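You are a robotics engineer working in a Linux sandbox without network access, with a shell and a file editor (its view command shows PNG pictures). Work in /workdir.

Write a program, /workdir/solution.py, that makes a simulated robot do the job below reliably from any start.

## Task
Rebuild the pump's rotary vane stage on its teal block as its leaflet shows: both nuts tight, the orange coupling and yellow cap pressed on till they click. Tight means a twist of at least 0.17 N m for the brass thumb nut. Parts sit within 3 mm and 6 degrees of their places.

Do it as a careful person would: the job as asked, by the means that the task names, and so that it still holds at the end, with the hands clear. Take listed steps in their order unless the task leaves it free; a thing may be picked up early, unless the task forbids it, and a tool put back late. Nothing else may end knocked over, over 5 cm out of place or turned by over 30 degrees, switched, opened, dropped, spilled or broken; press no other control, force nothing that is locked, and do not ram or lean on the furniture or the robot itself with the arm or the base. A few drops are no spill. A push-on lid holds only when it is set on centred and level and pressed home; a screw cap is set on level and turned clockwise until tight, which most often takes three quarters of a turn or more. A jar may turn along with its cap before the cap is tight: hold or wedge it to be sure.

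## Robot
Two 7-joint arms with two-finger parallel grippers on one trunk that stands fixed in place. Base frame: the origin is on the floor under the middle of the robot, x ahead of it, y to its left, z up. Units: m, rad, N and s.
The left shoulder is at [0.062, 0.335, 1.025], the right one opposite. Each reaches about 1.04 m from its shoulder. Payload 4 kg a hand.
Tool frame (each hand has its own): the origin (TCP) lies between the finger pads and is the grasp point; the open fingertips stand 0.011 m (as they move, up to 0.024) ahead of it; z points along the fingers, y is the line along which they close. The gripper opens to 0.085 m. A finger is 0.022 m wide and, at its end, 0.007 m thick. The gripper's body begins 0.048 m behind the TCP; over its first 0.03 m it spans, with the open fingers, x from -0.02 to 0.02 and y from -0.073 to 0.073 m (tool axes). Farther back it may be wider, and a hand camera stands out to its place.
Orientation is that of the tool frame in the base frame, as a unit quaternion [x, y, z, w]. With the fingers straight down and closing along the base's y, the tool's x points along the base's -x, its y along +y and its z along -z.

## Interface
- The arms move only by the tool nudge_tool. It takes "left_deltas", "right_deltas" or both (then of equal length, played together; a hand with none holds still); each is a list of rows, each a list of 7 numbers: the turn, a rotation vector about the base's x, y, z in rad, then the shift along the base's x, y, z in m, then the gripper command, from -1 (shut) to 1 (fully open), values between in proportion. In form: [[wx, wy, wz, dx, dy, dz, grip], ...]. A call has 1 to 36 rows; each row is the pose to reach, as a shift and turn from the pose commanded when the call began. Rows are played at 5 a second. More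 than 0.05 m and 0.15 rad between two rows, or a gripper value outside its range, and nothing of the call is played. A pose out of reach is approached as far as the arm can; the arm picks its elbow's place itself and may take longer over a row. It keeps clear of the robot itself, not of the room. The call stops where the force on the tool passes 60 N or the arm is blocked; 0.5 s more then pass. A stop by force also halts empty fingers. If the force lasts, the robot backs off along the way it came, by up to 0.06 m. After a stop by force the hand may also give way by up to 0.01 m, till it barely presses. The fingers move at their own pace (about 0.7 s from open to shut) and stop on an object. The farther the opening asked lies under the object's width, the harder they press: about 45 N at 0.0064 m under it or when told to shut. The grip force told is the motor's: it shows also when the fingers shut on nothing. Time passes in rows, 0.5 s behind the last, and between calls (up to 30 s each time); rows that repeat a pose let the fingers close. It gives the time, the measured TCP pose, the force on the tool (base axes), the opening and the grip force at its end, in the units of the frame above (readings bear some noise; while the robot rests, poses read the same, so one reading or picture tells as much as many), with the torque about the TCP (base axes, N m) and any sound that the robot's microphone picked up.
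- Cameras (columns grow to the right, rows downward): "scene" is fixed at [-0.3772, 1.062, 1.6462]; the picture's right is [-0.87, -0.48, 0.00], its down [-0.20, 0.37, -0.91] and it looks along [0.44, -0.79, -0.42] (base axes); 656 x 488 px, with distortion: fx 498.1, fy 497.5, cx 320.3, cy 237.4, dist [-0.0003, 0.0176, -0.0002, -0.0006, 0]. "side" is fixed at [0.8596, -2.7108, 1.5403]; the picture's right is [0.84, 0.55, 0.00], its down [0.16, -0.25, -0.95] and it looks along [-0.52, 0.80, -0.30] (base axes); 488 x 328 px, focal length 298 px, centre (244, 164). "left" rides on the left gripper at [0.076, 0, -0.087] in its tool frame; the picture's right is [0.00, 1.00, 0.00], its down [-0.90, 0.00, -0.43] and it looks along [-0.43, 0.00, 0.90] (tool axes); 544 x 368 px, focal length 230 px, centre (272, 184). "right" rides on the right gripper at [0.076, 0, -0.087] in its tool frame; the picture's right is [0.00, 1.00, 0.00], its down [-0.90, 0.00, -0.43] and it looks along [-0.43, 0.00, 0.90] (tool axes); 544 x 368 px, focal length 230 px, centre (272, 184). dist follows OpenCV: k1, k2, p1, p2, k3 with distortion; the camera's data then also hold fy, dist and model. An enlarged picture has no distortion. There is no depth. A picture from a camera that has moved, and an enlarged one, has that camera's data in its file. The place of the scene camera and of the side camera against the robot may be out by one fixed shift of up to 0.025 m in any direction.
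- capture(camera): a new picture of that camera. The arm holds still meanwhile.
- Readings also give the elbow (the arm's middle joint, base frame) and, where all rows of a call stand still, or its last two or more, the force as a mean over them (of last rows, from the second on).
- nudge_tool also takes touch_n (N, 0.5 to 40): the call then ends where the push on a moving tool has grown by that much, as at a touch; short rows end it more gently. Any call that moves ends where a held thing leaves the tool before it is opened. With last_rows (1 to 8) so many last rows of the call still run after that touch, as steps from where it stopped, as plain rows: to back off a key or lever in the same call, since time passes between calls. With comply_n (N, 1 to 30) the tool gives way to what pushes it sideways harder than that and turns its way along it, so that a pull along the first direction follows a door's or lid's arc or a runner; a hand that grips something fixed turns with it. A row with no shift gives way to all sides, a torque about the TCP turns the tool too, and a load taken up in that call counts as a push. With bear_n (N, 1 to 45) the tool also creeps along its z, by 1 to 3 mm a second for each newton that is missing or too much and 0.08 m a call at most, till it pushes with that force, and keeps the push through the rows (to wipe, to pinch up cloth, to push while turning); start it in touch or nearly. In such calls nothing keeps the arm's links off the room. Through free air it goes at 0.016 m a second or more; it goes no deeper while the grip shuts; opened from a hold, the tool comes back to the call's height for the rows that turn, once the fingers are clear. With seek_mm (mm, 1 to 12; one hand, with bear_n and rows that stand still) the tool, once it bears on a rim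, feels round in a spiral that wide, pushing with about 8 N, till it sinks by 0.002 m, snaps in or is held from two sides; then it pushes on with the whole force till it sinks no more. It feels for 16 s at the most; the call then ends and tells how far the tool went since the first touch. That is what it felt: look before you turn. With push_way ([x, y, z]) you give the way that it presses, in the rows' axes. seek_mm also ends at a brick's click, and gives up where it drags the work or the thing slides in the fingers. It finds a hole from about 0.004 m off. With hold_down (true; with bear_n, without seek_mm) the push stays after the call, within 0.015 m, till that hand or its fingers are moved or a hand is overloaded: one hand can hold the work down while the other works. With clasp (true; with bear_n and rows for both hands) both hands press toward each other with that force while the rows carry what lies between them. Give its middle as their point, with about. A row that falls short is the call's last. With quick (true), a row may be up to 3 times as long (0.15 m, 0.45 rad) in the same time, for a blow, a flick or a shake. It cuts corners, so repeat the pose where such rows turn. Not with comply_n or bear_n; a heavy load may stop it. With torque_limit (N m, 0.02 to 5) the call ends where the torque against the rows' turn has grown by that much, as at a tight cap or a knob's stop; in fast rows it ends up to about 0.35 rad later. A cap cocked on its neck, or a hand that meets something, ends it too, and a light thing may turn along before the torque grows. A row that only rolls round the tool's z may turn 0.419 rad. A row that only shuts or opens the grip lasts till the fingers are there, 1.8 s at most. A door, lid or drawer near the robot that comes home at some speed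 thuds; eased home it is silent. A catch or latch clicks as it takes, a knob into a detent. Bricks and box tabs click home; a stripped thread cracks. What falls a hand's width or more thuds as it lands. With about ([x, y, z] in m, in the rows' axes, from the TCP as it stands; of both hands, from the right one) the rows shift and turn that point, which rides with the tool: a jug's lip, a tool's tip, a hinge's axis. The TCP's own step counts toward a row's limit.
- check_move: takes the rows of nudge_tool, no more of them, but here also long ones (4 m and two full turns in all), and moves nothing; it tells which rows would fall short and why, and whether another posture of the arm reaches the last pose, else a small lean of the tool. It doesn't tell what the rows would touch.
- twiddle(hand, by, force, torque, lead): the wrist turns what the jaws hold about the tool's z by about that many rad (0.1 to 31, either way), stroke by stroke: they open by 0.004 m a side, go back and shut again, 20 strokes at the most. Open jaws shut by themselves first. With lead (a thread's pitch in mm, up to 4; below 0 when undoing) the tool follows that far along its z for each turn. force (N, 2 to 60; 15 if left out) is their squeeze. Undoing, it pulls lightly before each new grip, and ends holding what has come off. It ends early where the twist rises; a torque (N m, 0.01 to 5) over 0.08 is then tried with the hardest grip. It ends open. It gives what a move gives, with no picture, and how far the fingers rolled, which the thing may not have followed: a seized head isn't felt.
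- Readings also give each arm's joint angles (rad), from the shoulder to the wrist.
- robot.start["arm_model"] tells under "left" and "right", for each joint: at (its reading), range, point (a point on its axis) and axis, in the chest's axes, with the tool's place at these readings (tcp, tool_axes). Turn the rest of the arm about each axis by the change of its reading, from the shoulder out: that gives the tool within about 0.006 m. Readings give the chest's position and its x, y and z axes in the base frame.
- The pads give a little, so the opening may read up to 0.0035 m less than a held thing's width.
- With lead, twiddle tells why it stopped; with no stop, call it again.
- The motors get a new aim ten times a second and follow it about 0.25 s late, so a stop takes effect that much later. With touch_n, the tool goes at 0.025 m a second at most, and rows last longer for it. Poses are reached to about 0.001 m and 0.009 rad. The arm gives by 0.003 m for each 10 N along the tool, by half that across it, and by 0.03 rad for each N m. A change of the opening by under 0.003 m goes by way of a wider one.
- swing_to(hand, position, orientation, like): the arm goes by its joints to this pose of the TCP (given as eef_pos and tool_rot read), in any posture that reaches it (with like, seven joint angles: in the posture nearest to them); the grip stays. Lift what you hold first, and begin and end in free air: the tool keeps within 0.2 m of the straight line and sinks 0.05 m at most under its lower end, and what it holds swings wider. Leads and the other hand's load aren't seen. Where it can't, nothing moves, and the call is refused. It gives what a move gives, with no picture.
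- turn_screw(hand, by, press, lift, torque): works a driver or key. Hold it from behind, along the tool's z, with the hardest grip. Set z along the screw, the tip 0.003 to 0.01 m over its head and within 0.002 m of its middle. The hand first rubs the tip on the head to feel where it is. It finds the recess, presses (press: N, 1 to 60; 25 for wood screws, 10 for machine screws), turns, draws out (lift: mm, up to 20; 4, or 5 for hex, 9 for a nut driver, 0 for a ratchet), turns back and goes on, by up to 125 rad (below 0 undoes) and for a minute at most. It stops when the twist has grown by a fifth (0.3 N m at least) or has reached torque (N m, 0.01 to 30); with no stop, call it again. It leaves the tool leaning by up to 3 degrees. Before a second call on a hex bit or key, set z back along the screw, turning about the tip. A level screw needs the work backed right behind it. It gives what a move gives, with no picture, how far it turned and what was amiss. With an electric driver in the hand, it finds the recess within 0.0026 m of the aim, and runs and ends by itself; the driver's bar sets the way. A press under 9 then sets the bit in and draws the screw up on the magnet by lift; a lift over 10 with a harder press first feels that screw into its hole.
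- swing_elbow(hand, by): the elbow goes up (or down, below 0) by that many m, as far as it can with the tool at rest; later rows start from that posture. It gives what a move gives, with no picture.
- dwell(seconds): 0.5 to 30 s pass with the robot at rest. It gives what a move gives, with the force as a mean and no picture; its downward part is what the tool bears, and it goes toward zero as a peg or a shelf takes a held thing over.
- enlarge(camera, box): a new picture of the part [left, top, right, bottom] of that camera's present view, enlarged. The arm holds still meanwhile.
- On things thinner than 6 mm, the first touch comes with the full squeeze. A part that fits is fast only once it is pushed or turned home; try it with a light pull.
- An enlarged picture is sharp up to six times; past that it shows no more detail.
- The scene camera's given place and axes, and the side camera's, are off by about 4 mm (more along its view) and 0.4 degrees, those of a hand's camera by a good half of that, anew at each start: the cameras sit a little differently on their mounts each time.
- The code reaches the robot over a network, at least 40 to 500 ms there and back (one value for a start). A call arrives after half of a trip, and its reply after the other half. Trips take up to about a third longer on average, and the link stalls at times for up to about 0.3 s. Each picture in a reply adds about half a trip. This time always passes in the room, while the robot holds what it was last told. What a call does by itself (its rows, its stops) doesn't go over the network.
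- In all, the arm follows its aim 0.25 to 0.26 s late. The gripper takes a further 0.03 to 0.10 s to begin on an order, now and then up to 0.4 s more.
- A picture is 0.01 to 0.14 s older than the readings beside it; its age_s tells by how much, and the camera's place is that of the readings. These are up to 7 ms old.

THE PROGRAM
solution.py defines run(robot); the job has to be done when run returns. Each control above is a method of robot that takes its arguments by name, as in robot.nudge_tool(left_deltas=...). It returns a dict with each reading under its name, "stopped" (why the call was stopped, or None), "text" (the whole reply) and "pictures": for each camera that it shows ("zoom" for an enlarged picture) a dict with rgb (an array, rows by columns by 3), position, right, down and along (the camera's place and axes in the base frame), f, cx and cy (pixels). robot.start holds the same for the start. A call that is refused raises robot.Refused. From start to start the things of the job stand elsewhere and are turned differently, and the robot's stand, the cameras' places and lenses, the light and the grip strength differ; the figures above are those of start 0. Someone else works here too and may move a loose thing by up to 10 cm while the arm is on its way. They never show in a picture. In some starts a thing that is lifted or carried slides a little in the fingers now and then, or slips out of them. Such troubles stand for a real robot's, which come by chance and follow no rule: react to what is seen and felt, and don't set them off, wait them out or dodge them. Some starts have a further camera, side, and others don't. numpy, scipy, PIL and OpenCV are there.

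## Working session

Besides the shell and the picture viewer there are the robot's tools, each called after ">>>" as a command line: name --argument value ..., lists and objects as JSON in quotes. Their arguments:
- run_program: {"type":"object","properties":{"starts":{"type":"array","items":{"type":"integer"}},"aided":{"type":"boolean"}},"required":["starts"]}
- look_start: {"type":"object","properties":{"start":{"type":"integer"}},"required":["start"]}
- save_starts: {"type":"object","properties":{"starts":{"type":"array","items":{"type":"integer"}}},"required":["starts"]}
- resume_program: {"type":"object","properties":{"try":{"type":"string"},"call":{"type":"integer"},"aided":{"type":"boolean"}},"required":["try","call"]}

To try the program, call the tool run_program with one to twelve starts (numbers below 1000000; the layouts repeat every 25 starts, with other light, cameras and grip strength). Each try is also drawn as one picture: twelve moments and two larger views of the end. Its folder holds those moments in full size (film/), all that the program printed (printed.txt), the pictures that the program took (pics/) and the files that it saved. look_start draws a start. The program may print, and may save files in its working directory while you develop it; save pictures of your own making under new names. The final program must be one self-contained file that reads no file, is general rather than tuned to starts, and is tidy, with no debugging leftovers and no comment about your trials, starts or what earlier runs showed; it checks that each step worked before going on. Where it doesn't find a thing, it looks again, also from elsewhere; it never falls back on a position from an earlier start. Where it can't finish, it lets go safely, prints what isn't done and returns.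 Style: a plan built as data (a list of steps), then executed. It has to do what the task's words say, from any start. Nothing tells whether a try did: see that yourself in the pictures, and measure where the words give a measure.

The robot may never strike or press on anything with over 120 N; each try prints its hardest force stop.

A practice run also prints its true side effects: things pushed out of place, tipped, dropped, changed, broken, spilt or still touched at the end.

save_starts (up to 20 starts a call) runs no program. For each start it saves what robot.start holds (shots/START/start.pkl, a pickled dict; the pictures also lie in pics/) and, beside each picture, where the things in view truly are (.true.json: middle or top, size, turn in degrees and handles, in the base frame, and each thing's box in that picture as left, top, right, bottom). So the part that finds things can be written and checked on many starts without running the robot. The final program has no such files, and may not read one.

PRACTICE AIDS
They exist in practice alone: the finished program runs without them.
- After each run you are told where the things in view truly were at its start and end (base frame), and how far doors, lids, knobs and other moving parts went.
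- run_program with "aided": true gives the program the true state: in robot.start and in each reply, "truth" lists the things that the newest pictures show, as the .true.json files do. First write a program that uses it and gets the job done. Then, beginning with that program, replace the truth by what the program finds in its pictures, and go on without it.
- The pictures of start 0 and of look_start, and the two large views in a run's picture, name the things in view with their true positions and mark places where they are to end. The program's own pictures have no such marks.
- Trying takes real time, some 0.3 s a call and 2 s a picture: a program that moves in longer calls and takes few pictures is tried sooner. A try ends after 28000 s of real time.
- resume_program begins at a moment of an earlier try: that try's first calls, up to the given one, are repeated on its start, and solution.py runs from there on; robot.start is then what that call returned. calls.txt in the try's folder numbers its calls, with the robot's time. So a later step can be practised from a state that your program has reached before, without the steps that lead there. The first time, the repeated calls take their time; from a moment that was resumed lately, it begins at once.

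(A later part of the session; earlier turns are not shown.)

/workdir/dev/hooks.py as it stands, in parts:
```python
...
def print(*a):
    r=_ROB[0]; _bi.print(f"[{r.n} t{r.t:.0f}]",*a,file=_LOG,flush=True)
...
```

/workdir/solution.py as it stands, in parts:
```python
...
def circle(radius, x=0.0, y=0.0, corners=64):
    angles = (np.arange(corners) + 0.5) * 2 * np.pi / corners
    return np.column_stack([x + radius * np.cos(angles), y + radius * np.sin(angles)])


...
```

>>> run_program --starts '[100,101,102,103,104,105,106,107,108,109,110,111]' --aided false

```text
start 100: the program ran to its end; ended at 854 s after 389 calls; force stops 0; side effects: none; picture: runs/048_start100/film.png
truly, at the start (base frame, m): pump block middle [0.709, 0.118, 0.775], turned -139.0 degrees; pump stator middle [0.578, 0.249, 0.754], turned 57.0 degrees; slotted rotor middle [0.792, 0.043, 0.782], turned -39.0 degrees; pump vane middle [0.73, -0.034, 0.771], turned -39.0 degrees; pump vane middle [0.76, 0.003, 0.771], turned -39.0 degrees; stator cover middle [0.416, 0.201, 0.75], turned -74.0 degrees; inlet strainer middle [0.456, 0.323, 0.752], turned 111.0 degrees; exhaust poppet middle [0.699, -0.072, 0.757], turned -39.0 degrees; brass thumb nut middle [0.757, 0.298, 0.748], turned 121.0 degrees; brass thumb nut middle [0.67, 0.315, 0.748], turned 58.0 degrees; drive coupling middle [0.586, -0.052, 0.75], turned 88.0 degrees; exhaust cap middle [0.521, 0.07, 0.755], turned -154.0 degrees; rotor stand middle [0.746, -0.014, 0.753], turned -39.0 degrees
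truly, at the end (base frame, m): pump block middle [0.709, 0.118, 0.775], turned -139.0 degrees; pump stator middle [0.709, 0.117, 0.778], turned 41.0 degrees; stator cover middle [0.71, 0.118, 0.802], turned -139.0 degrees; exhaust poppet middle [0.642, 0.058, 0.776], turned -3.0 degrees; brass thumb nut middle [0.673, 0.086, 0.808], turned 139.0 degrees; brass thumb nut middle [0.745, 0.15, 0.808], turned 45.0 degrees; drive coupling middle [0.711, 0.116, 0.823], turned 70.0 degrees; exhaust cap middle [0.642, 0.058, 0.779], turned -142.0 degrees
Done: stator over the studs
Done: rotor into the stator
Done: first vane into its slot
Done: second vane into its slot
Done: cover on, red dot to red dot
Done: first nut on and tight
Done: second nut on and tight
Done: coupling pressed on the shaft
Done: strainer into IN
Done: poppet into OUT
Done: cap pressed on over the poppet

start 101: the program ran to its end; ended at 1078 s after 449 calls; force stops 0; side effects: none; picture: runs/048_start101/film.png
truly, at the start (base frame, m): pump block middle [0.593, 0.031, 0.775], turned -51.0 degrees; pump stator middle [0.456, 0.208, 0.754], turned -26.0 degrees; slotted rotor middle [0.75, -0.05, 0.782], turned -48.0 degrees; pump vane middle [0.677, -0.117, 0.771], turned -48.0 degrees; pump vane middle [0.711, -0.085, 0.771], turned -48.0 degrees; stator cover middle [0.373, 0.044, 0.75], turned -68.0 degrees; inlet strainer middle [0.734, 0.116, 0.752], turned -163.0 degrees; exhaust poppet middle [0.64, -0.15, 0.757], turned -48.0 degrees; brass thumb nut middle [0.681, 0.143, 0.748], turned -82.0 degrees; brass thumb nut middle [0.587, 0.195, 0.748], turned 57.0 degrees; drive coupling middle [0.417, -0.085, 0.75], turned 161.0 degrees; exhaust cap middle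 [0.483, -0.053, 0.755], turned 39.0 degrees; rotary vane stage leaflet middle [0.797, 0.264, 0.873], turned -47.0 degrees; rotor stand middle [0.695, -0.1, 0.753], turned -48.0 degrees; funnel cup middle [0.767, -0.202, 0.774], turned -45.0 degrees
truly, at the end (base frame, m): pump block middle [0.593, 0.031, 0.775], turned -51.0 degrees; pump stator middle [0.593, 0.031, 0.778], turned -51.0 degrees; stator cover middle [0.593, 0.031, 0.802], turned -51.0 degrees; inlet strainer middle [0.536, 0.1, 0.76], turned -169.0 degrees; brass thumb nut middle [0.623, -0.006, 0.808], turned -115.0 degrees; brass thumb nut middle [0.562, 0.068, 0.808], turned 27.0 degrees; drive coupling middle [0.595, 0.033, 0.823], turned 169.0 degrees; exhaust cap middle [0.65, -0.039, 0.779], turned 33.0 degrees; door middle [0.334, 0.97, 0.999], turned to 0.0 degrees (shut 0.0, open 100.0)
truly, parts that move: door turns from 0 (shut) to 100 (open) degrees: 0 at the start, 0 to 0 on the way, 0 at the end
  the stator does not show where it was
Done: stator over the studs
Done: rotor into the stator
Done: first vane into its slot
  the vane has slipped out of the fingers
Done: second vane into its slot
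Done: cover on, red dot to red dot
Done: first nut on and tight
Done: second nut on and tight
Done: coupling pressed on the shaft
Done: strainer into IN
Done: poppet into OUT
Done: cap pressed on over the poppet

start 102: the program ran to its end; ended at 770 s after 325 calls; force stops 0; side effects: none; picture: runs/048_start102/film.png
truly, at the start (base frame, m): pump block middle [0.559, 0.157, 0.775], turned -50.0 degrees; pump stator middle [0.451, 0.061, 0.754], turned -118.0 degrees; slotted rotor middle [0.8, 0.101, 0.782], turned -55.0 degrees; pump vane middle [0.719, 0.044, 0.771], turned -55.0 degrees; pump vane middle [0.758, 0.071, 0.771], turned -55.0 degrees; stator cover middle [0.506, -0.067, 0.75], turned -155.0 degrees; inlet strainer middle [0.529, 0.316, 0.752], turned -32.0 degrees; exhaust poppet middle [0.679, 0.016, 0.757], turned -55.0 degrees; brass thumb nut middle [0.322, 0.077, 0.748], turned 67.0 degrees; brass thumb nut middle [0.542, 0.034, 0.748], turned -36.0 degrees; drive coupling middle [0.661, 0.216, 0.75], turned 61.0 degrees; exhaust cap middle [0.406, -0.041, 0.755], turned -158.0 degrees; rotor stand middle [0.74, 0.058, 0.753], turned -55.0 degrees; funnel cup middle [0.767, -0.131, 0.774], turned -45.0 degrees; funnel lid middle [0.732, -0.244, 0.753], turned -45.0 degrees; rotary vane stage leaflet middle [0.806, 0.323, 0.873], turned -48.0 degrees
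truly, at the end (base frame, m): pump block middle [0.559, 0.157, 0.775], turned -50.0 degrees; pump stator middle [0.559, 0.157, 0.778], turned -50.0 degrees; slotted rotor middle [0.562, 0.159, 0.788], turned -50.0 degrees; pump vane middle [0.57, 0.148, 0.777], turned 130.0 degrees; pump vane middle [0.553, 0.168, 0.777], turned -50.0 degrees; stator cover middle [0.56, 0.156, 0.802], turned -50.0 degrees; exhaust poppet middle [0.617, 0.087, 0.776], turned -110.0 degrees; brass thumb nut middle [0.529, 0.194, 0.808], turned 65.0 degrees; brass thumb nut middle [0.59, 0.12, 0.808], turned -133.0 degrees; drive coupling middle [0.562, 0.159, 0.823], turned 70.0 degrees; exhaust cap middle [0.617, 0.087, 0.779], turned -148.0 degrees; door lever middle [0.538, 0.837, 1.021], turned to -0.0 degrees (shut 0.0, open 40.0)
truly, parts that move: door lever turns from 0 (shut) to 40 (open) degrees: -0 at the start, -0 to -0 on the way, -0 at the end
Done: stator over the studs
Done: rotor into the stator
Done: first vane into its slot
Done: second vane into its slot
Done: cover on, red dot to red dot
Done: first nut on and tight
Done: second nut on and tight
Done: coupling pressed on the shaft
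Done: strainer into IN
Done: poppet into OUT
Done: cap pressed on over the poppet

start 103: the program ran to its end; ended at 862 s after 330 calls; force stops 0; side effects: none; picture: runs/048_start103/film.png
truly, at the start (base frame, m): pump block middle [0.604, 0.221, 0.775], turned -45.0 degrees; pump stator middle [0.495, 0.394, 0.754], turned 150.0 degrees; slotted rotor middle [0.793, 0.127, 0.782], turned -58.0 degrees; pump vane middle [0.709, 0.074, 0.771], turned -58.0 degrees; pump vane middle [0.749, 0.099, 0.771], turned -58.0 degrees; stator cover middle [0.347, 0.216, 0.75], turned 54.0 degrees; inlet strainer middle [0.41, 0.364, 0.752], turned 141.0 degrees; exhaust poppet middle [0.668, 0.048, 0.757], turned -58.0 degrees; brass thumb nut middle [0.533, 0.109, 0.748], turned -106.0 degrees; brass thumb nut middle [0.433, 0.141, 0.748], turned 60.0 degrees; drive coupling middle [0.713, 0.305, 0.75], turned 10.0 degrees; exhaust cap middle [0.479, 0.206, 0.755], turned -49.0 degrees; rotary vane stage leaflet middle [0.866, 0.385, 0.873], turned -51.0 degrees
truly, at the end (base frame, m): pump block middle [0.604, 0.221, 0.775], turned -45.0 degrees; pump stator middle [0.604, 0.221, 0.778], turned 135.0 degrees; stator cover middle [0.604, 0.221, 0.802], turned -45.0 degrees; inlet strainer middle [0.541, 0.285, 0.76], turned 127.0 degrees; brass thumb nut middle [0.638, 0.187, 0.808], turned -104.0 degrees; brass thumb nut middle [0.57, 0.255, 0.808], turned 51.0 degrees; drive coupling middle [0.606, 0.223, 0.824], turned 27.0 degrees; exhaust cap middle [0.667, 0.158, 0.779], turned -63.0 degrees
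Done: stator over the studs
Done: rotor into the stator
Done: first vane into its slot
Done: second vane into its slot
Done: cover on, red dot to red dot
Done: first nut on and tight
Done: second nut on and tight
Done: coupling pressed on the shaft
Done: strainer into IN
Done: poppet into OUT
Done: cap pressed on over the poppet

start 104: the program ran to its end; ended at 844 s after 340 calls; force stops 0; side effects: none; picture: runs/048_start104/film.png
truly, at the start (base frame, m): pump block middle [0.6, 0.044, 0.775], turned -42.0 degrees; pump stator middle [0.602, 0.186, 0.754], turned 131.0 degrees; slotted rotor middle [0.83, -0.029, 0.782], turned -61.0 degrees; pump vane middle [0.744, -0.076, 0.771], turned -61.0 degrees; pump vane middle [0.785, -0.054, 0.771], turned -61.0 degrees; stator cover middle [0.433, 0.204, 0.75], turned -139.0 degrees; inlet strainer middle [0.338, 0.115, 0.752], turned -82.0 degrees; exhaust poppet middle [0.7, -0.1, 0.757], turned -61.0 degrees; brass thumb nut middle [0.459, 0.049, 0.748], turned 47.0 degrees; brass thumb nut middle [0.547, -0.088, 0.748], turned 135.0 degrees; drive coupling middle [0.734, 0.061, 0.75], turned 153.0 degrees; exhaust cap middle [0.525, -0.17, 0.755], turned -95.0 degrees; funnel cup middle [0.767, -0.202, 0.774], turned -45.0 degrees; rotor stand middle [0.765, -0.064, 0.753], turned -61.0 degrees; funnel lid middle [0.732, -0.315, 0.753], turned -45.0 degrees; rotary vane stage leaflet middle [0.818, 0.221, 0.873], turned -47.0 degrees
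truly, at the end (base frame, m): pump block middle [0.6, 0.044, 0.775], turned -42.0 degrees; pump stator middle [0.6, 0.045, 0.778], turned 138.0 degrees; slotted rotor middle [0.602, 0.047, 0.788], turned -41.0 degrees; pump vane middle [0.613, 0.037, 0.777], turned 140.0 degrees; pump vane middle [0.592, 0.055, 0.777], turned -41.0 degrees; stator cover middle [0.6, 0.045, 0.802], turned -42.0 degrees; inlet strainer middle [0.533, 0.104, 0.76], turned -139.0 degrees; exhaust poppet middle [0.667, -0.015, 0.776], turned -72.0 degrees; brass thumb nut middle [0.636, 0.012, 0.808], turned 20.0 degrees; brass thumb nut middle [0.564, 0.076, 0.808], turned 129.0 degrees; drive coupling middle [0.602, 0.047, 0.823], turned 142.0 degrees; exhaust cap middle [0.667, -0.016, 0.779], turned -107.0 degrees; door lever middle [0.538, 0.766, 1.021], turned to -0.0 degrees (shut 0.0, open 40.0); door middle [0.334, 0.97, 0.999], turned to 0.0 degrees (shut 0.0, open 100.0)
truly, parts that move: door turns from 0 (shut) to 100 (open) degrees: 0 at the start, 0 to 0 on the way, 0 at the end; door lever turns from 0 (shut) to 40 (open) degrees: -0 at the start, -0 to -0 on the way, -0 at the end
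Done: stator over the studs
Done: rotor into the stator
Done: first vane into its slot
Done: second vane into its slot
Done: cover on, red dot to red dot
Done: first nut on and tight
Done: second nut on and tight
Done: coupling pressed on the shaft
Done: strainer into IN
Done: poppet into OUT
Done: cap pressed on over the poppet

start 105: the program ran to its end; ended at 858 s after 362 calls; force stops 0; side effects: none; picture: runs/048_start105/film.png
truly, at the start (base frame, m): pump block middle [0.539, -0.284, 0.775], turned -63.0 degrees; pump stator middle [0.516, -0.046, 0.754], turned -35.0 degrees; slotted rotor middle [0.613, -0.506, 0.782], turned -104.0 degrees; pump vane middle [0.517, -0.483, 0.771], turned -104.0 degrees; pump vane middle [0.562, -0.494, 0.771], turned -104.0 degrees; stator cover middle [0.334, -0.405, 0.75], turned -19.0 degrees; inlet strainer middle [0.338, -0.251, 0.752], turned -41.0 degrees; exhaust poppet middle [0.469, -0.471, 0.757], turned -104.0 degrees; brass thumb nut middle [0.423, -0.124, 0.748], turned 95.0 degrees; brass thumb nut middle [0.405, -0.05, 0.748], turned -110.0 degrees; drive coupling middle [0.279, -0.212, 0.75], turned -64.0 degrees; exhaust cap middle [0.407, -0.25, 0.755], turned 144.0 degrees; funnel cup middle [0.45, -0.585, 0.774], turned -90.0 degrees; side-arm flask middle [0.542, -0.653, 0.792], turned 60.0 degrees; rotor stand middle [0.541, -0.488, 0.753], turned -104.0 degrees; rubber bung middle [0.42, -0.675, 0.751], turned -90.0 degrees
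truly, at the end (base frame, m): pump block middle [0.539, -0.284, 0.775], turned -63.0 degrees; pump stator middle [0.539, -0.284, 0.778], turned -63.0 degrees; slotted rotor middle [0.542, -0.283, 0.788], turned -62.0 degrees; stator cover middle [0.54, -0.284, 0.802], turned -63.0 degrees; inlet strainer middle [0.498, -0.204, 0.76], turned -47.0 degrees; brass thumb nut middle [0.561, -0.326, 0.808], turned 117.0 degrees; brass thumb nut middle [0.517, -0.241, 0.808], turned 169.0 degrees; drive coupling middle [0.542, -0.283, 0.823], turned 9.0 degrees; exhaust cap middle [0.58, -0.364, 0.779], turned 51.0 degrees; funnel cup middle [0.45, -0.585, 0.774], turned -90.0 degrees; funnel lid middle [0.345, -0.64, 0.753], turned -90.0 degrees; rubber bung middle [0.42, -0.675, 0.751], turned -90.0 degrees; rotor stand middle [0.541, -0.488, 0.753], turned -104.0 degrees; side-arm flask middle [0.542, -0.653, 0.792], turned 60.0 degrees; flask weight ring middle [0.47, -0.79, 0.753], turned -90.0 degrees
Done: stator over the studs
Done: rotor into the stator
Done: first vane into its slot
Done: second vane into its slot
Done: cover on, red dot to red dot
Done: first nut on and tight
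Done: second nut on and tight
Done: coupling pressed on the shaft
Done: strainer into IN
Done: poppet into OUT
Done: cap pressed on over the poppet

start 106: the program ran to its end; ended at 990 s after 370 calls; force stops 0; side effects: none; picture: runs/048_start106/film.png
truly, at the start (base frame, m): pump block middle [0.62, 0.172, 0.775], turned -125.0 degrees; pump stator middle [0.53, 0.277, 0.754], turned 123.0 degrees; slotted rotor middle [0.808, 0.115, 0.782], turned -61.0 degrees; pump vane middle [0.721, 0.067, 0.771], turned -61.0 degrees; pump vane middle [0.762, 0.09, 0.771], turned -61.0 degrees; stator cover middle [0.422, 0.214, 0.75], turned 34.0 degrees; inlet strainer middle [0.456, 0.337, 0.752], turned 137.0 degrees; exhaust poppet middle [0.678, 0.043, 0.757], turned -61.0 degrees; brass thumb nut middle [0.318, 0.248, 0.748], turned -77.0 degrees; brass thumb nut middle [0.503, 0.034, 0.748], turned -166.0 degrees; drive coupling middle [0.564, 0.004, 0.75], turned 44.0 degrees; exhaust cap middle [0.464, -0.019, 0.755], turned 68.0 degrees; rotary vane stage leaflet middle [0.762, 0.411, 0.873], turned -52.0 degrees
truly, at the end (base frame, m): pump block middle [0.62, 0.172, 0.775], turned -125.0 degrees; pump stator middle [0.62, 0.172, 0.778], turned -125.0 degrees; stator cover middle [0.62, 0.172, 0.802], turned -126.0 degrees; inlet strainer middle [0.671, 0.244, 0.76], turned 161.0 degrees; brass thumb nut middle [0.647, 0.211, 0.808], turned -166.0 degrees; brass thumb nut middle [0.592, 0.133, 0.808], turned 150.0 degrees; drive coupling middle [0.622, 0.17, 0.823], turned 54.0 degrees; exhaust cap middle [0.567, 0.099, 0.779], turned 113.0 degrees
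Done: stator over the studs
Done: rotor into the stator
Done: first vane into its slot
Done: second vane into its slot
Done: cover on, red dot to red dot
Done: first nut on and tight
Done: second nut on and tight
Done: coupling pressed on the shaft
Done: strainer into IN
Done: poppet into OUT
Done: cap pressed on over the poppet

start 107: the program ran to its end; ended at 839 s after 353 calls; force stops 0; side effects: none; picture: runs/048_start107/film.png
truly, at the start (base frame, m): pump block middle [0.613, 0.182, 0.775], turned -42.0 degrees; pump stator middle [0.51, 0.345, 0.754], turned 37.0 degrees; slotted rotor middle [0.652, -0.033, 0.782], turned -46.0 degrees; pump vane middle [0.58, -0.102, 0.771], turned -46.0 degrees; pump vane middle [0.614, -0.069, 0.771], turned -46.0 degrees; stator cover middle [0.447, 0.009, 0.75], turned -57.0 degrees; inlet strainer middle [0.554, 0.071, 0.752], turned -141.0 degrees; exhaust poppet middle [0.544, -0.136, 0.757], turned -46.0 degrees; brass thumb nut middle [0.562, -0.009, 0.748], turned -47.0 degrees; brass thumb nut middle [0.354, 0.235, 0.748], turned -78.0 degrees; drive coupling middle [0.749, 0.066, 0.75], turned -119.0 degrees; exhaust cap middle [0.277, 0.144, 0.755], turned 171.0 degrees; rotary vane stage leaflet middle [0.81, 0.314, 0.873], turned -43.0 degrees; rotor stand middle [0.598, -0.084, 0.753], turned -46.0 degrees; funnel cup middle [0.767, -0.131, 0.774], turned -45.0 degrees
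truly, at the end (base frame, m): pump block middle [0.613, 0.182, 0.775], turned -42.0 degrees; pump stator middle [0.613, 0.182, 0.778], turned -42.0 degrees; pump vane middle [0.605, 0.193, 0.777], turned -41.0 degrees; stator cover middle [0.613, 0.182, 0.802], turned -42.0 degrees; inlet strainer middle [0.546, 0.241, 0.76], turned -124.0 degrees; exhaust poppet middle [0.681, 0.123, 0.776], turned -12.0 degrees; brass thumb nut middle [0.649, 0.15, 0.808], turned -23.0 degrees; brass thumb nut middle [0.577, 0.214, 0.808], turned -153.0 degrees; drive coupling middle [0.615, 0.184, 0.823], turned -100.0 degrees; exhaust cap middle [0.68, 0.122, 0.779], turned -173.0 degrees; door lever middle [0.538, 0.837, 1.021], turned to -0.0 degrees (shut 0.0, open 40.0)
truly, parts that move: door lever turns from 0 (shut) to 40 (open) degrees: -0 at the start, -0 to -0 on the way, -0 at the end
Done: stator over the studs
Done: rotor into the stator
Done: first vane into its slot
Done: second vane into its slot
Done: cover on, red dot to red dot
Done: first nut on and tight
Done: second nut on and tight
Done: coupling pressed on the shaft
Done: strainer into IN
Done: poppet into OUT
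Done: cap pressed on over the poppet

start 108: the program ran to its end; ended at 841 s after 370 calls; force stops 0; side effects: none; picture: runs/048_start108/film.png
truly, at the start (base frame, m): pump block middle [0.599, 0.22, 0.775], turned -31.0 degrees; pump stator middle [0.508, 0.404, 0.754], turned -128.0 degrees; slotted rotor middle [0.732, 0.085, 0.782], turned -52.0 degrees; pump vane middle [0.654, 0.024, 0.771], turned -52.0 degrees; pump vane middle [0.691, 0.053, 0.771], turned -52.0 degrees; stator cover middle [0.342, 0.215, 0.75], turned -109.0 degrees; inlet strainer middle [0.567, 0.099, 0.752], turned 17.0 degrees; exhaust poppet middle [0.615, -0.005, 0.757], turned -52.0 degrees; brass thumb nut middle [0.465, 0.199, 0.748], turned -135.0 degrees; brass thumb nut middle [0.375, 0.082, 0.748], turned 177.0 degrees; drive coupling middle [0.813, 0.036, 0.75], turned 148.0 degrees; exhaust cap middle [0.436, 0.057, 0.755], turned -154.0 degrees; rotor stand middle [0.673, 0.04, 0.753], turned -52.0 degrees; funnel lid middle [0.732, -0.173, 0.753], turned -45.0 degrees; funnel cup middle [0.767, -0.06, 0.774], turned -45.0 degrees
truly, at the end (base frame, m): pump block middle [0.599, 0.22, 0.775], turned -31.0 degrees; pump stator middle [0.599, 0.22, 0.778], turned 149.0 degrees; slotted rotor middle [0.601, 0.223, 0.788], turned -29.0 degrees; stator cover middle [0.599, 0.221, 0.802], turned -31.0 degrees; inlet strainer middle [0.522, 0.266, 0.76], turned 45.0 degrees; exhaust poppet middle [0.675, 0.173, 0.776], turned 14.0 degrees; brass thumb nut middle [0.64, 0.195, 0.808], turned -133.0 degrees; brass thumb nut middle [0.558, 0.245, 0.808], turned 103.0 degrees; exhaust cap middle [0.676, 0.174, 0.779], turned -140.0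 degrees; door lever middle [0.538, 0.907, 1.021], turned to -0.0 degrees (shut 0.0, open 40.0)
truly, parts that move: door lever turns from 0 (shut) to 40 (open) degrees: -0 at the start, -0 to -0 on the way, -0 at the end
Done: stator over the studs
Done: rotor into the stator
Done: first vane into its slot
Done: second vane into its slot
Done: cover on, red dot to red dot
Done: first nut on and tight
Done: second nut on and tight
Done: coupling pressed on the shaft
Done: strainer into IN
Done: poppet into OUT
Done: cap pressed on over the poppet

start 109: the program ran to its end; ended at 1015 s after 425 calls; force stops 0; side effects: none; picture: runs/048_start109/film.png
truly, at the start (base frame, m): pump block middle [0.578, 0.085, 0.775], turned 138.0 degrees; pump stator middle [0.591, 0.219, 0.754], turned 133.0 degrees; slotted rotor middle [0.756, -0.093, 0.782], turned -76.0 degrees; pump vane middle [0.66, -0.118, 0.771], turned -76.0 degrees; pump vane middle [0.706, -0.106, 0.771], turned -76.0 degrees; stator cover middle [0.377, 0.081, 0.75], turned 88.0 degrees; inlet strainer middle [0.661, 0.132, 0.752], turned 12.0 degrees; exhaust poppet middle [0.613, -0.13, 0.757], turned -76.0 degrees; brass thumb nut middle [0.488, -0.026, 0.748], turned -103.0 degrees; brass thumb nut middle [0.755, 0.112, 0.748], turned -93.0 degrees; drive coupling middle [0.477, -0.09, 0.75], turned 90.0 degrees; exhaust cap middle [0.719, 0.064, 0.755], turned 39.0 degrees; rotary vane stage leaflet middle [0.8, 0.306, 0.873], turned -43.0 degrees; rotor stand middle [0.684, -0.111, 0.753], turned -76.0 degrees
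truly, at the end (base frame, m): pump block middle [0.578, 0.085, 0.775], turned 138.0 degrees; pump stator middle [0.579, 0.085, 0.778], turned 139.0 degrees; slotted rotor middle [0.577, 0.083, 0.788], turned -41.0 degrees; pump vane middle [0.567, 0.092, 0.777], turned 139.0 degrees; pump vane middle [0.587, 0.074, 0.777], turned -41.0 degrees; stator cover middle [0.578, 0.085, 0.802], turned 139.0 degrees; exhaust poppet middle [0.511, 0.144, 0.776], turned -55.0 degrees; brass thumb nut middle [0.543, 0.117, 0.808], turned -109.0 degrees; brass thumb nut middle [0.614, 0.053, 0.808], turned -159.0 degrees; drive coupling middle [0.577, 0.083, 0.824], turned 108.0 degrees; exhaust cap middle [0.511, 0.145, 0.779], turned 73.0 degrees; door lever middle [0.573, 0.801, 1.021], turned to -0.0 degrees (shut 0.0, open 40.0)
truly, parts that move: door lever turns from 0 (shut) to 40 (open) degrees: -0 at the start, -0 to -0 on the way, -0 at the end
Done: stator over the studs
Done: rotor into the stator
Done: first vane into its slot
  the vane has slipped out of the fingers
Done: second vane into its slot
Done: cover on, red dot to red dot
Done: first nut on and tight
Done: second nut on and tight
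Done: coupling pressed on the shaft
Done: strainer into IN
Done: poppet into OUT
Done: cap pressed on over the poppet

start 110: the program ran to its end; ended at 870 s after 333 calls; force stops 0; side effects: none; picture: runs/048_start110/film.png
truly, at the start (base frame, m): pump block middle [0.636, 0.174, 0.775], turned -16.0 degrees; pump stator middle [0.556, 0.339, 0.754], turned -144.0 degrees; slotted rotor middle [0.803, 0.0, 0.782], turned -66.0 degrees; pump vane middle [0.712, -0.04, 0.771], turned -66.0 degrees; pump vane middle [0.755, -0.021, 0.771], turned -66.0 degrees; stator cover middle [0.543, 0.001, 0.75], turned 139.0 degrees; inlet strainer middle [0.589, -0.13, 0.752], turned 38.0 degrees; exhaust poppet middle [0.667, -0.059, 0.757], turned -66.0 degrees; brass thumb nut middle [0.485, 0.151, 0.748], turned -110.0 degrees; brass thumb nut middle [0.448, 0.065, 0.748], turned -94.0 degrees; drive coupling middle [0.841, 0.133, 0.75], turned 110.0 degrees; exhaust cap middle [0.582, 0.054, 0.755], turned 52.0 degrees
truly, at the end (base frame, m): pump block middle [0.636, 0.174, 0.775], turned -16.0 degrees; pump stator middle [0.636, 0.173, 0.778], turned 164.0 degrees; stator cover middle [0.637, 0.173, 0.802], turned -16.0 degrees; inlet strainer middle [0.55, 0.199, 0.76], turned 127.0 degrees; brass thumb nut middle [0.682, 0.16, 0.808], turned -80.0 degrees; brass thumb nut middle [0.59, 0.187, 0.808], turned -105.0 degrees; drive coupling middle [0.637, 0.176, 0.824], turned 123.0 degrees; exhaust cap middle [0.723, 0.149, 0.779], turned 5.0 degrees
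Done: stator over the studs
Done: rotor into the stator
Done: first vane into its slot
Done: second vane into its slot
Done: cover on, red dot to red dot
Done: first nut on and tight
Done: second nut on and tight
Done: coupling pressed on the shaft
Done: strainer into IN
Done: poppet into OUT
Done: cap pressed on over the poppet

start 111: the program ran to its end; ended at 967 s after 368 calls; force stops 0; side effects: none; picture: runs/048_start111/film.png
truly, at the start (base frame, m): pump block middle [0.633, 0.207, 0.775], turned -86.0 degrees; pump stator middle [0.485, 0.394, 0.754], turned 83.0 degrees; slotted rotor middle [0.777, 0.129, 0.782], turned -41.0 degrees; pump vane middle [0.712, 0.055, 0.771], turned -41.0 degrees; pump vane middle [0.743, 0.09, 0.771], turned -41.0 degrees; stator cover middle [0.353, 0.24, 0.75], turned 16.0 degrees; inlet strainer middle [0.409, 0.139, 0.752], turned 156.0 degrees; exhaust poppet middle [0.68, 0.018, 0.757], turned -41.0 degrees; brass thumb nut middle [0.524, 0.016, 0.748], turned -81.0 degrees; brass thumb nut middle [0.375, 0.09, 0.748], turned 111.0 degrees; drive coupling middle [0.498, -0.044, 0.75], turned -127.0 degrees; exhaust cap middle [0.619, -0.128, 0.755], turned -2.0 degrees; rotary vane stage leaflet middle [0.762, 0.409, 0.873], turned -48.0 degrees; funnel cup middle [0.767, -0.06, 0.774], turned -45.0 degrees; funnel lid middle [0.732, -0.173, 0.753], turned -45.0 degrees; rotor stand middle [0.729, 0.073, 0.753], turned -41.0 degrees
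truly, at the end (base frame, m): pump block middle [0.634, 0.207, 0.775], turned -86.0 degrees; pump stator middle [0.634, 0.207, 0.778], turned -86.0 degrees; slotted rotor middle [0.637, 0.207, 0.788], turned -86.0 degrees; stator cover middle [0.634, 0.207, 0.802], turned -86.0 degrees; inlet strainer middle [0.628, 0.297, 0.76], turned -110.0 degrees; exhaust poppet middle [0.64, 0.117, 0.776], turned -73.0 degrees; brass thumb nut middle [0.637, 0.159, 0.808], turned -93.0 degrees; brass thumb nut middle [0.63, 0.255, 0.808], turned 30.0 degrees; drive coupling middle [0.637, 0.207, 0.823], turned -19.0 degrees; exhaust cap middle [0.639, 0.117, 0.779], turned -28.0 degrees
Done: stator over the studs
Done: rotor into the stator
Done: first vane into its slot
Done: second vane into its slot
Done: cover on, red dot to red dot
  the thumb nut does not show where it was
Done: first nut on and tight
Done: second nut on and tight
Done: coupling pressed on the shaft
Done: strainer into IN
Done: poppet into OUT
Done: cap pressed on over the poppet
```

```bash
cd /workdir && ls runs/048_start101 runs/048_start101/film && ls runs/048_start101/pics | wc -l && ls runs/048_start101/pics | head -20 && sed -n 1,30p runs/048_start101/calls.txt && grep -n twiddle runs/048_start101/calls.txt | cut -c1-400; cat dev/pp.py dev/fm.py
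```

```text
runs/048_start101:
calls.txt
film
film.png
pics
printed.txt
solution.py

runs/048_start101/film:
00_0s.png
01_27s.png
02_64s.png
03_86s.png
04_151s.png
05_192s.png
06_273s.png
07_347s.png
08_487s.png
09_675s.png
10_989s.png
11_1078s.png
390
000_left.json
000_left.png
000_right.json
000_right.png
000_scene.json
000_scene.png
000_side.json
000_side.png
006_left.json
006_left.png
008_left.json
008_left.png
009_zoom.json
009_zoom.png
012_zoom.json
012_zoom.png
014_zoom.json
014_zoom.png
017_zoom.json
017_zoom.png
1 5.2 s nudge_tool
2 7.7 s nudge_tool
3 12.9 s nudge_tool
4 13.1 s capture
5 14.5 s nudge_tool
6 14.7 s capture
7 16.5 s enlarge
8 20.7 s nudge_tool
9 20.9 s enlarge
10 23.8 s nudge_tool
11 24.0 s enlarge
12 26.9 s nudge_tool
13 27.1 s enlarge
14 29.9 s nudge_tool
15 30.1 s enlarge
16 33.0 s nudge_tool
17 33.2 s enlarge
18 37.1 s nudge_tool
19 37.3 s capture
20 38.8 s nudge_tool
21 39.0 s capture
22 39.3 s enlarge
23 41.2 s enlarge
24 44.4 s enlarge
25 44.9 s enlarge
26 45.4 s enlarge
27 45.9 s enlarge
28 51.5 s enlarge
29 52.1 s enlarge
30 53.6 s enlarge
309:309 602.9 s twiddle
312:312 674.9 s twiddle
315:315 725.3 s twiddle
342:342 817.7 s twiddle
345:345 889.6 s twiddle
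348:348 939.1 s twiddle
# montage of raw pics: pp.py COLS folder n,n,...
import sys,glob,cv2,numpy as np
cols=int(sys.argv[1]); ims=[]
for n in sys.argv[3].split(','):
    f=glob.glob(f'/workdir/runs/{sys.argv[2]}/pics/{int(n):03d}_*.png')[0]
    im=cv2.resize(cv2.imread(f),(408,276) if cols>3 else (544,368)); cv2.putText(im,n,(5,20),0,0.7,(255,0,255),2); ims.append(im)
while len(ims)%cols: ims.append(ims[0]*0)
cv2.imwrite('/workdir/dev/m.png',np.vstack([np.hstack(ims[i:i+cols]) for i in range(0,len(ims),cols)]))
import sys,glob,cv2,numpy as np,os
# fm.py cols folder:1,2,3 folder:4,5
nc=int(sys.argv[1]); w=min(544,1632//nc); ims=[]
for a in sys.argv[2:]:
    d,idx=a.split(':'); L=None
    for i in map(int,idx.split(',')):
        f=f'/workdir/runs/{d}/fit_{i:03d}.jpg'
        if i>0 and os.path.exists(f): im=cv2.imread(f)
        else:
            from logs import *
            L=L or load(f'/workdir/runs/{d}'); i=next(k for k in range(abs(i),len(L)) if L[k][3].get('pictures') and L[k][1] in ('capture','enlarge')); im=pic(0,L[abs(i)])['rgb'][:,:,::-1].copy(); cv2.putText(im,f'c{abs(i)}',(5,20),0,0.6,(255,0,255),2)
        ims.append(cv2.resize(im,(w,w*368//544),interpolation=cv2.INTER_AREA))
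while len(ims)%nc: ims.append(ims[0]*0)
cv2.imwrite('/workdir/dev/m.png',np.vstack([np.hstack(ims[i:i+nc]) for i in range(0,len(ims),nc)]))
```

View /workdir/runs/048_start108/film.png

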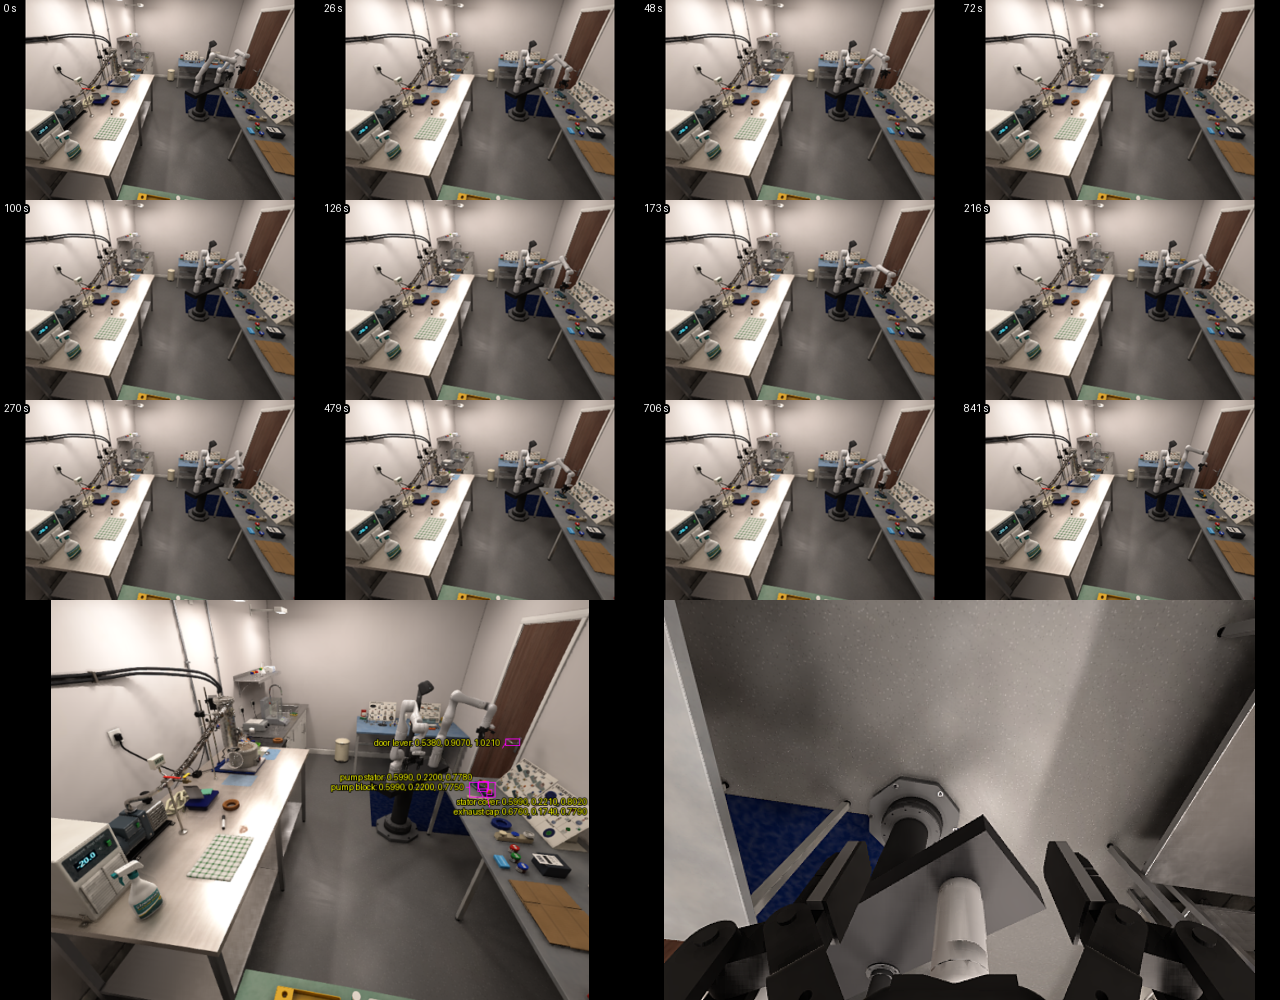

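```bash
cd /workdir && cat runs/048_start101/pics/012_zoom.json; echo; cat > dev/ver.py <<'EOF'
# close-ups of hidden parts, with their nominal places (from the true block pose) drawn in
import sys,glob,json,cv2,numpy as np,os,re
B={100:(.709,.118,-139,(.416,.201)),101:(.593,.031,-51,(.373,.044)),102:(.559,.157,-50,(.506,-.067)),103:(.604,.221,-45,(.347,.216)),
104:(.6,.044,-42,(.433,.204)),105:(.539,-.284,-63,(.334,-.405)),106:(.62,.172,-125,(.422,.214)),107:(.613,.182,-42,(.447,.009)),
108:(.599,.22,-31,(.342,.215)),109:(.578,.085,138,(.377,.081)),110:(.636,.174,-16,(.543,.001)),111:(.634,.207,-86,(.353,.24))}
def load(s):
    out=[]
    for f in sorted(glob.glob(f'/workdir/runs/048_start{s}/pics/*_zoom.json')):
        j=json.load(open(f)); out.append((int(os.path.basename(f)[:3]),f[:-5]+'.png',j))
    return out
def miss(j,p):
    d=np.array(p)-np.array(j['position']); R=np.array([j['right'],j['down'],j['along']]); q=R@d
    return np.array([j['f']*q[0]/q[2]+j['cx'],j['f']*q[1]/q[2]+j['cy']]),q[2]
if __name__=='__main__':
    s=int(sys.argv[1]); x,y,a,c=B[s]; a=np.radians(a)
    for n,f,j in load(s):
        h,w=cv2.imread(f).shape[:2]
        R=np.array([j['right'],j['down'],j['along']]); ray=R.T@np.array([(w/2-j['cx'])/j['f'],(h/2-j['cy'])/j['f'],1])
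        p=np.array(j['position']); q=p+ray*(0.785-p[2])/ray[2]; d=q[:2]-(x,y)
        print(n,np.round(1000*np.array([d@(np.cos(a),np.sin(a)),d@(-np.sin(a),np.cos(a))])).astype(int),round(p[2],3),int(j['f']),end=' | ')
EOF
python3 dev/ver.py 103
```

```text
{"position": [0.611, 0.0628, 0.9848], "right": [0.8733, -0.4872, -0.0058], "down": [-0.4375, -0.7893, 0.4309], "along": [-0.2145, -0.3738, -0.9023], "f": 420.4, "cx": 278.4, "cy": 336.9, "age_s": 0.02}
10 [ 6 -4] 1.18 552 | 13 [-15   9] 0.987 400 | 16 [20 32] 0.981 515 | 18 [-10 -19] 0.971 412 | 21 [ 6 -9] 1.055 427 | 23 [ 16 -10] 1.016 415 | 29 [10  2] 1.169 594 | 30 [174  -1] 1.169 647 | 31 [169 -24] 1.169 999 | 33 [-150 -163] 1.169 1142 | 34 [-153 -166] 1.169 1142 | 36 [163 -73] 1.169 1146 | 37 [183  58] 1.169 1142 | 38 [-69 -91] 1.169 1156 | 39 [ 21 124] 1.169 1146 | 41 [173 -27] 1.169 1146 | 42 [173 -27] 1.169 1146 | 43 [183  18] 1.169 1142 | 44 [  31 -119] 1.169 1142 | 45 [ -53 -161] 1.169 1142 | 46 [159 -73] 1.169 1156 | 52 [303 -28] 1.139 991 | 54 [ 355 -123] 1.139 1142 | 60 [-187   32] 1.138 946 | 61 [-224  -43] 1.138 1142 | 64 [-183   53] 0.964 545 | 67 [-178   53] 0.891 446 | 72 [-169   56] 0.853 362 | 76 [-35   6] 0.964 334 | 77 [33  3] 0.964 328 | 79 [37  3] 0.938 301 | 83 [-13   4] 0.925 336 | 89 [38  2] 0.918 286 | 90 [-11   3] 0.918 353 | 93 [201  71] 0.981 1146 | 95 [200  71] 0.96 1142 | 100 [201  72] 0.925 1030 | 103 [-18 -21] 1.031 844 | 104 [3 9] 1.031 531 | 107 [ 4 10] 0.987 454 | 110 [-9 -6] 0.976 838 | 116 [ 4 11] 0.976 431 | 117 [-7 -3] 0.975 982 | 120 [184 -27] 0.963 1142 | 122 [188 -29] 0.91 1142 | 126 [190 -29] 0.888 1142 | 130 [34  4] 0.982 373 | 132 [39  3] 0.94 323 | 143 [ 0 19] 0.984 524 | 144 [ 9 -1] 0.984 1142 | 146 [192  19] 0.971 1142 | 148 [195  18] 0.918 1146 | 153 [196  18] 0.898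 1142 | 156 [21  4] 0.993 343 | 158 [20  3] 0.95 298 | 171 [  1 -14] 0.984 512 | 172 [-10   6] 0.984 1146 | 174 [-162 -163] 0.939 838 | 177 [-150 -155] 0.86 682 | 181 [-144 -151] 0.838 608 | 184 [-13  60] 0.956 555 | 185 [ 27 -22] 0.956 422 | 188 [ 28 -25] 0.938 398 | 191 [ 0 36] 0.926 556 | 198 [ 28 -24] 0.935 398 | 199 [ 3 20] 0.934 655 | 201 [  41 -122] 0.964 1146 | 203 [  49 -121] 0.88 1142 | 207 [  54 -120] 0.857 1142 | 211 [ 11 -31] 0.965 1142 | 212 [31 16] 0.965 422 | 214 [33 16] 0.943 389 | 217 [ 29 -14] 0.93 1142 | 236 [41  1] 0.962 377 | 237 [33  0] 0.962 1146 | 239 [ -52 -170] 0.963 1142 | 241 [ -43 -169] 0.878 1146 | 245 [ -38 -168] 0.856 1142 | 248 [-94 -19] 0.967 1056 | 249 [ 8 -4] 0.966 364 | 251 [ 8 -6] 0.94 340 | 254 [-71  -8] 0.93 1056 | 273 [ 2 14] 0.961 362 | 274 [-61   6] 0.961 1142 | 276 [ 31 144] 0.962 1146 | 278 [ 38 144] 0.884 1146 | 282 [ 44 146] 0.855 1067 | 285 [-48 -16] 0.966 925 | 286 [33 10] 0.966 330 | 288 [36 11] 0.955 317 | 291 [-31 -10] 0.944 925 | 294 [-27  -7] 0.936 928 | 299 [32 10] 0.974 343 | 300 [-22  -5] 0.974 1142 | 302 [-227  -27] 0.951 1142 | 304 [-220  -22] 0.876 1142 | 308 [-215  -20] 0.859 1156 | 311 [-157  -11] 0.972 982 | 312 [-27 -30] 0.972 480 | 314 [-25 -33] 0.898 359 | 317 [-86   4] 0.887 982 | 322 [-26 -40] 0.912 364 | 323 [-83   5] 0.912 1146 | 326 [177 -74] 0.962 1142 | 328 [183 -75] 0.892 1142 | 332 [186 -73] 0.869 1142 | 335 [41 -7] 0.971 1146 | 336 [41  1] 0.971 420 | 338 [50  1] 0.918 352 | 341 [84  1] 0.905 1146 | 347 [44  0] 0.934 364 | 348 [89  3] 0.934 1156 | 350 [-69 -91] 0.963 1156 | 352 [-64 -88] 0.892 1135 | 356 [-60 -85] 0.861 928 | 360 [37 -8] 0.972 775 | 361 [41  1] 0.972 422 | 363 [45  0] 0.926 353 | 366 [77  0] 0.913 775 | 372 [46  0] 0.922 349 | 373 [85  2] 0.922 899 | 
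```

```bash
cd /workdir && grep -n "^SHAFT\|^STUD\|^PORT\|SHAFT,\s*STUD\|STUD,.*=" src/25_parts.py | head; grep -n "^VANE\|^BLOCK\|^ROTOR" -A3 src/25_parts.py | head -30; cat > dev/ver2.py <<'EOF'
import sys; sys.path[:0]=['/workdir','/workdir/dev']
from ver import *
import solution as S
def crop(f,j,p,r,size,draw=()):
    im=cv2.imread(f); c,d=miss(j,p); k=size/(2*r*j['f']/d)
    M=np.array([[k,0,size/2-k*c[0]],[0,k,size/2-k*c[1]]]); o=cv2.warpAffine(im,M,(size,size),flags=cv2.INTER_CUBIC)
    o=(255*(o/255.)**0.7).astype(np.uint8)
    for q in draw:
        u=M@np.append(miss(j,q)[0],1); cv2.circle(o,tuple(np.round(u).astype(int)),2,(255,0,255),-1)
    return o
def central(f,j,p,tol=0.3):
    h,w=cv2.imread(f).shape[:2]; c,d=miss(j,p); return d>0 and abs(c[0]/w-.5)<tol and abs(c[1]/h-.5)<tol
V=[];O=[]
for s,(x,y,a,c) in B.items():
    a=np.radians(a); P=lambda u,v,z:np.array([x+1e-3*(u*np.cos(a)-v*np.sin(a)),y+1e-3*(u*np.sin(a)+v*np.cos(a)),.74+1e-3*z])
    L=load(s)
    k=min(n for n,f,j in L if j['position'][2]<0.87 and central(f,j,(*c,.75),0.25) and n>130)
    n,f,j=[e for e in L if e[0]<k and e[2]['f']<800 and central(e[1],e[2],P(0,0,50),0.4)][-1]
    o=crop(f,j,P(0,S.SHAFT,52),0.036,390,[P(sg*13.2,S.SHAFT,50) for sg in (1,-1)]); cv2.putText(o,f'{s} #{n}',(5,20),0,0.7,(0,0,255),2); V.append(o)
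    far=max(n for n,f,j in L if not central(f,j,P(90,0,30),0.5) and j['position'][2]<0.88)
    row=[]
    for p,r,lim in ((P(0,S.SHAFT,83),.022,999),(P(-90,0,25),.02,999),(P(90,0,35),.02,far),(P(90,0,39),.026,999)):
        n,f,j=[e for e in L if e[0]<lim and e[2]['f']>700 and central(e[1],e[2],p,0.2)][-1]
        o=crop(f,j,p,r,195); cv2.putText(o,f'{s} #{n}',(5,15),0,0.5,(0,0,255),1); row.append(o)
    O.append(np.hstack(row))
cv2.imwrite('/workdir/dev/check_vanes.png',np.vstack([np.hstack(V[i:i+4]) for i in range(0,12,4)]))
cv2.imwrite('/workdir/dev/check_rest.png',np.vstack([np.hstack(O[i:i+2]) for i in range(0,12,2)]))
EOF
python3 dev/ver2.py
```

```text
4:STUD, PORT, SHAFT = 48.0, 90.0, 2.6     # studs and ports along the block, the shaft across it
67:BLOCK = Kind("block", Shape(
68-    [Prism(oblong(224, 80, 10.6), 0, 24), Prism(circle(11, PORT), 24, 36.5, (0.5, 0.5))]
69-    + [Prism(circle(3, x), 24, 69, (1, 1.5)) for x in (-STUD, STUD)],
70-    [(circle(6.6, 0, SHAFT), 24, 1), (circle(11.8, -PORT), 24, 1),
--
82:ROTOR = Kind("rotor", Shape(
83-    [Prism(CHEEK, 12.3, 39.1), Prism(-CHEEK, 12.3, 39.1), Prism(oblong(12.3, 7, 0.2), 12.3, 38.9),
84-     Prism(circle(5), 39, 72, (1.6, 1.6)), Prism(circle(5), 1, 12.3), Prism(circle(4), 0, 1)]),
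85-    np.pi, berths=((0, 74, 6), (0, -74, 6)), falls=(ON_SIDE, ON_FACE),
--
87:VANE = Kind("vane", Shape([Prism(oblong(13, 4.9, 0.6), 0, 26.9)], (), 0.5),
88-            np.pi, "brown", berths=((0, 23.5, 18), (0, -23.5, 18)), falls=(ON_FACE, ON_SIDE),
89-            width=5, waists=(19, 13.5), floor=17.5, sided=True, aside=4.5)
90-COVER = Kind("cover", Shape(
```

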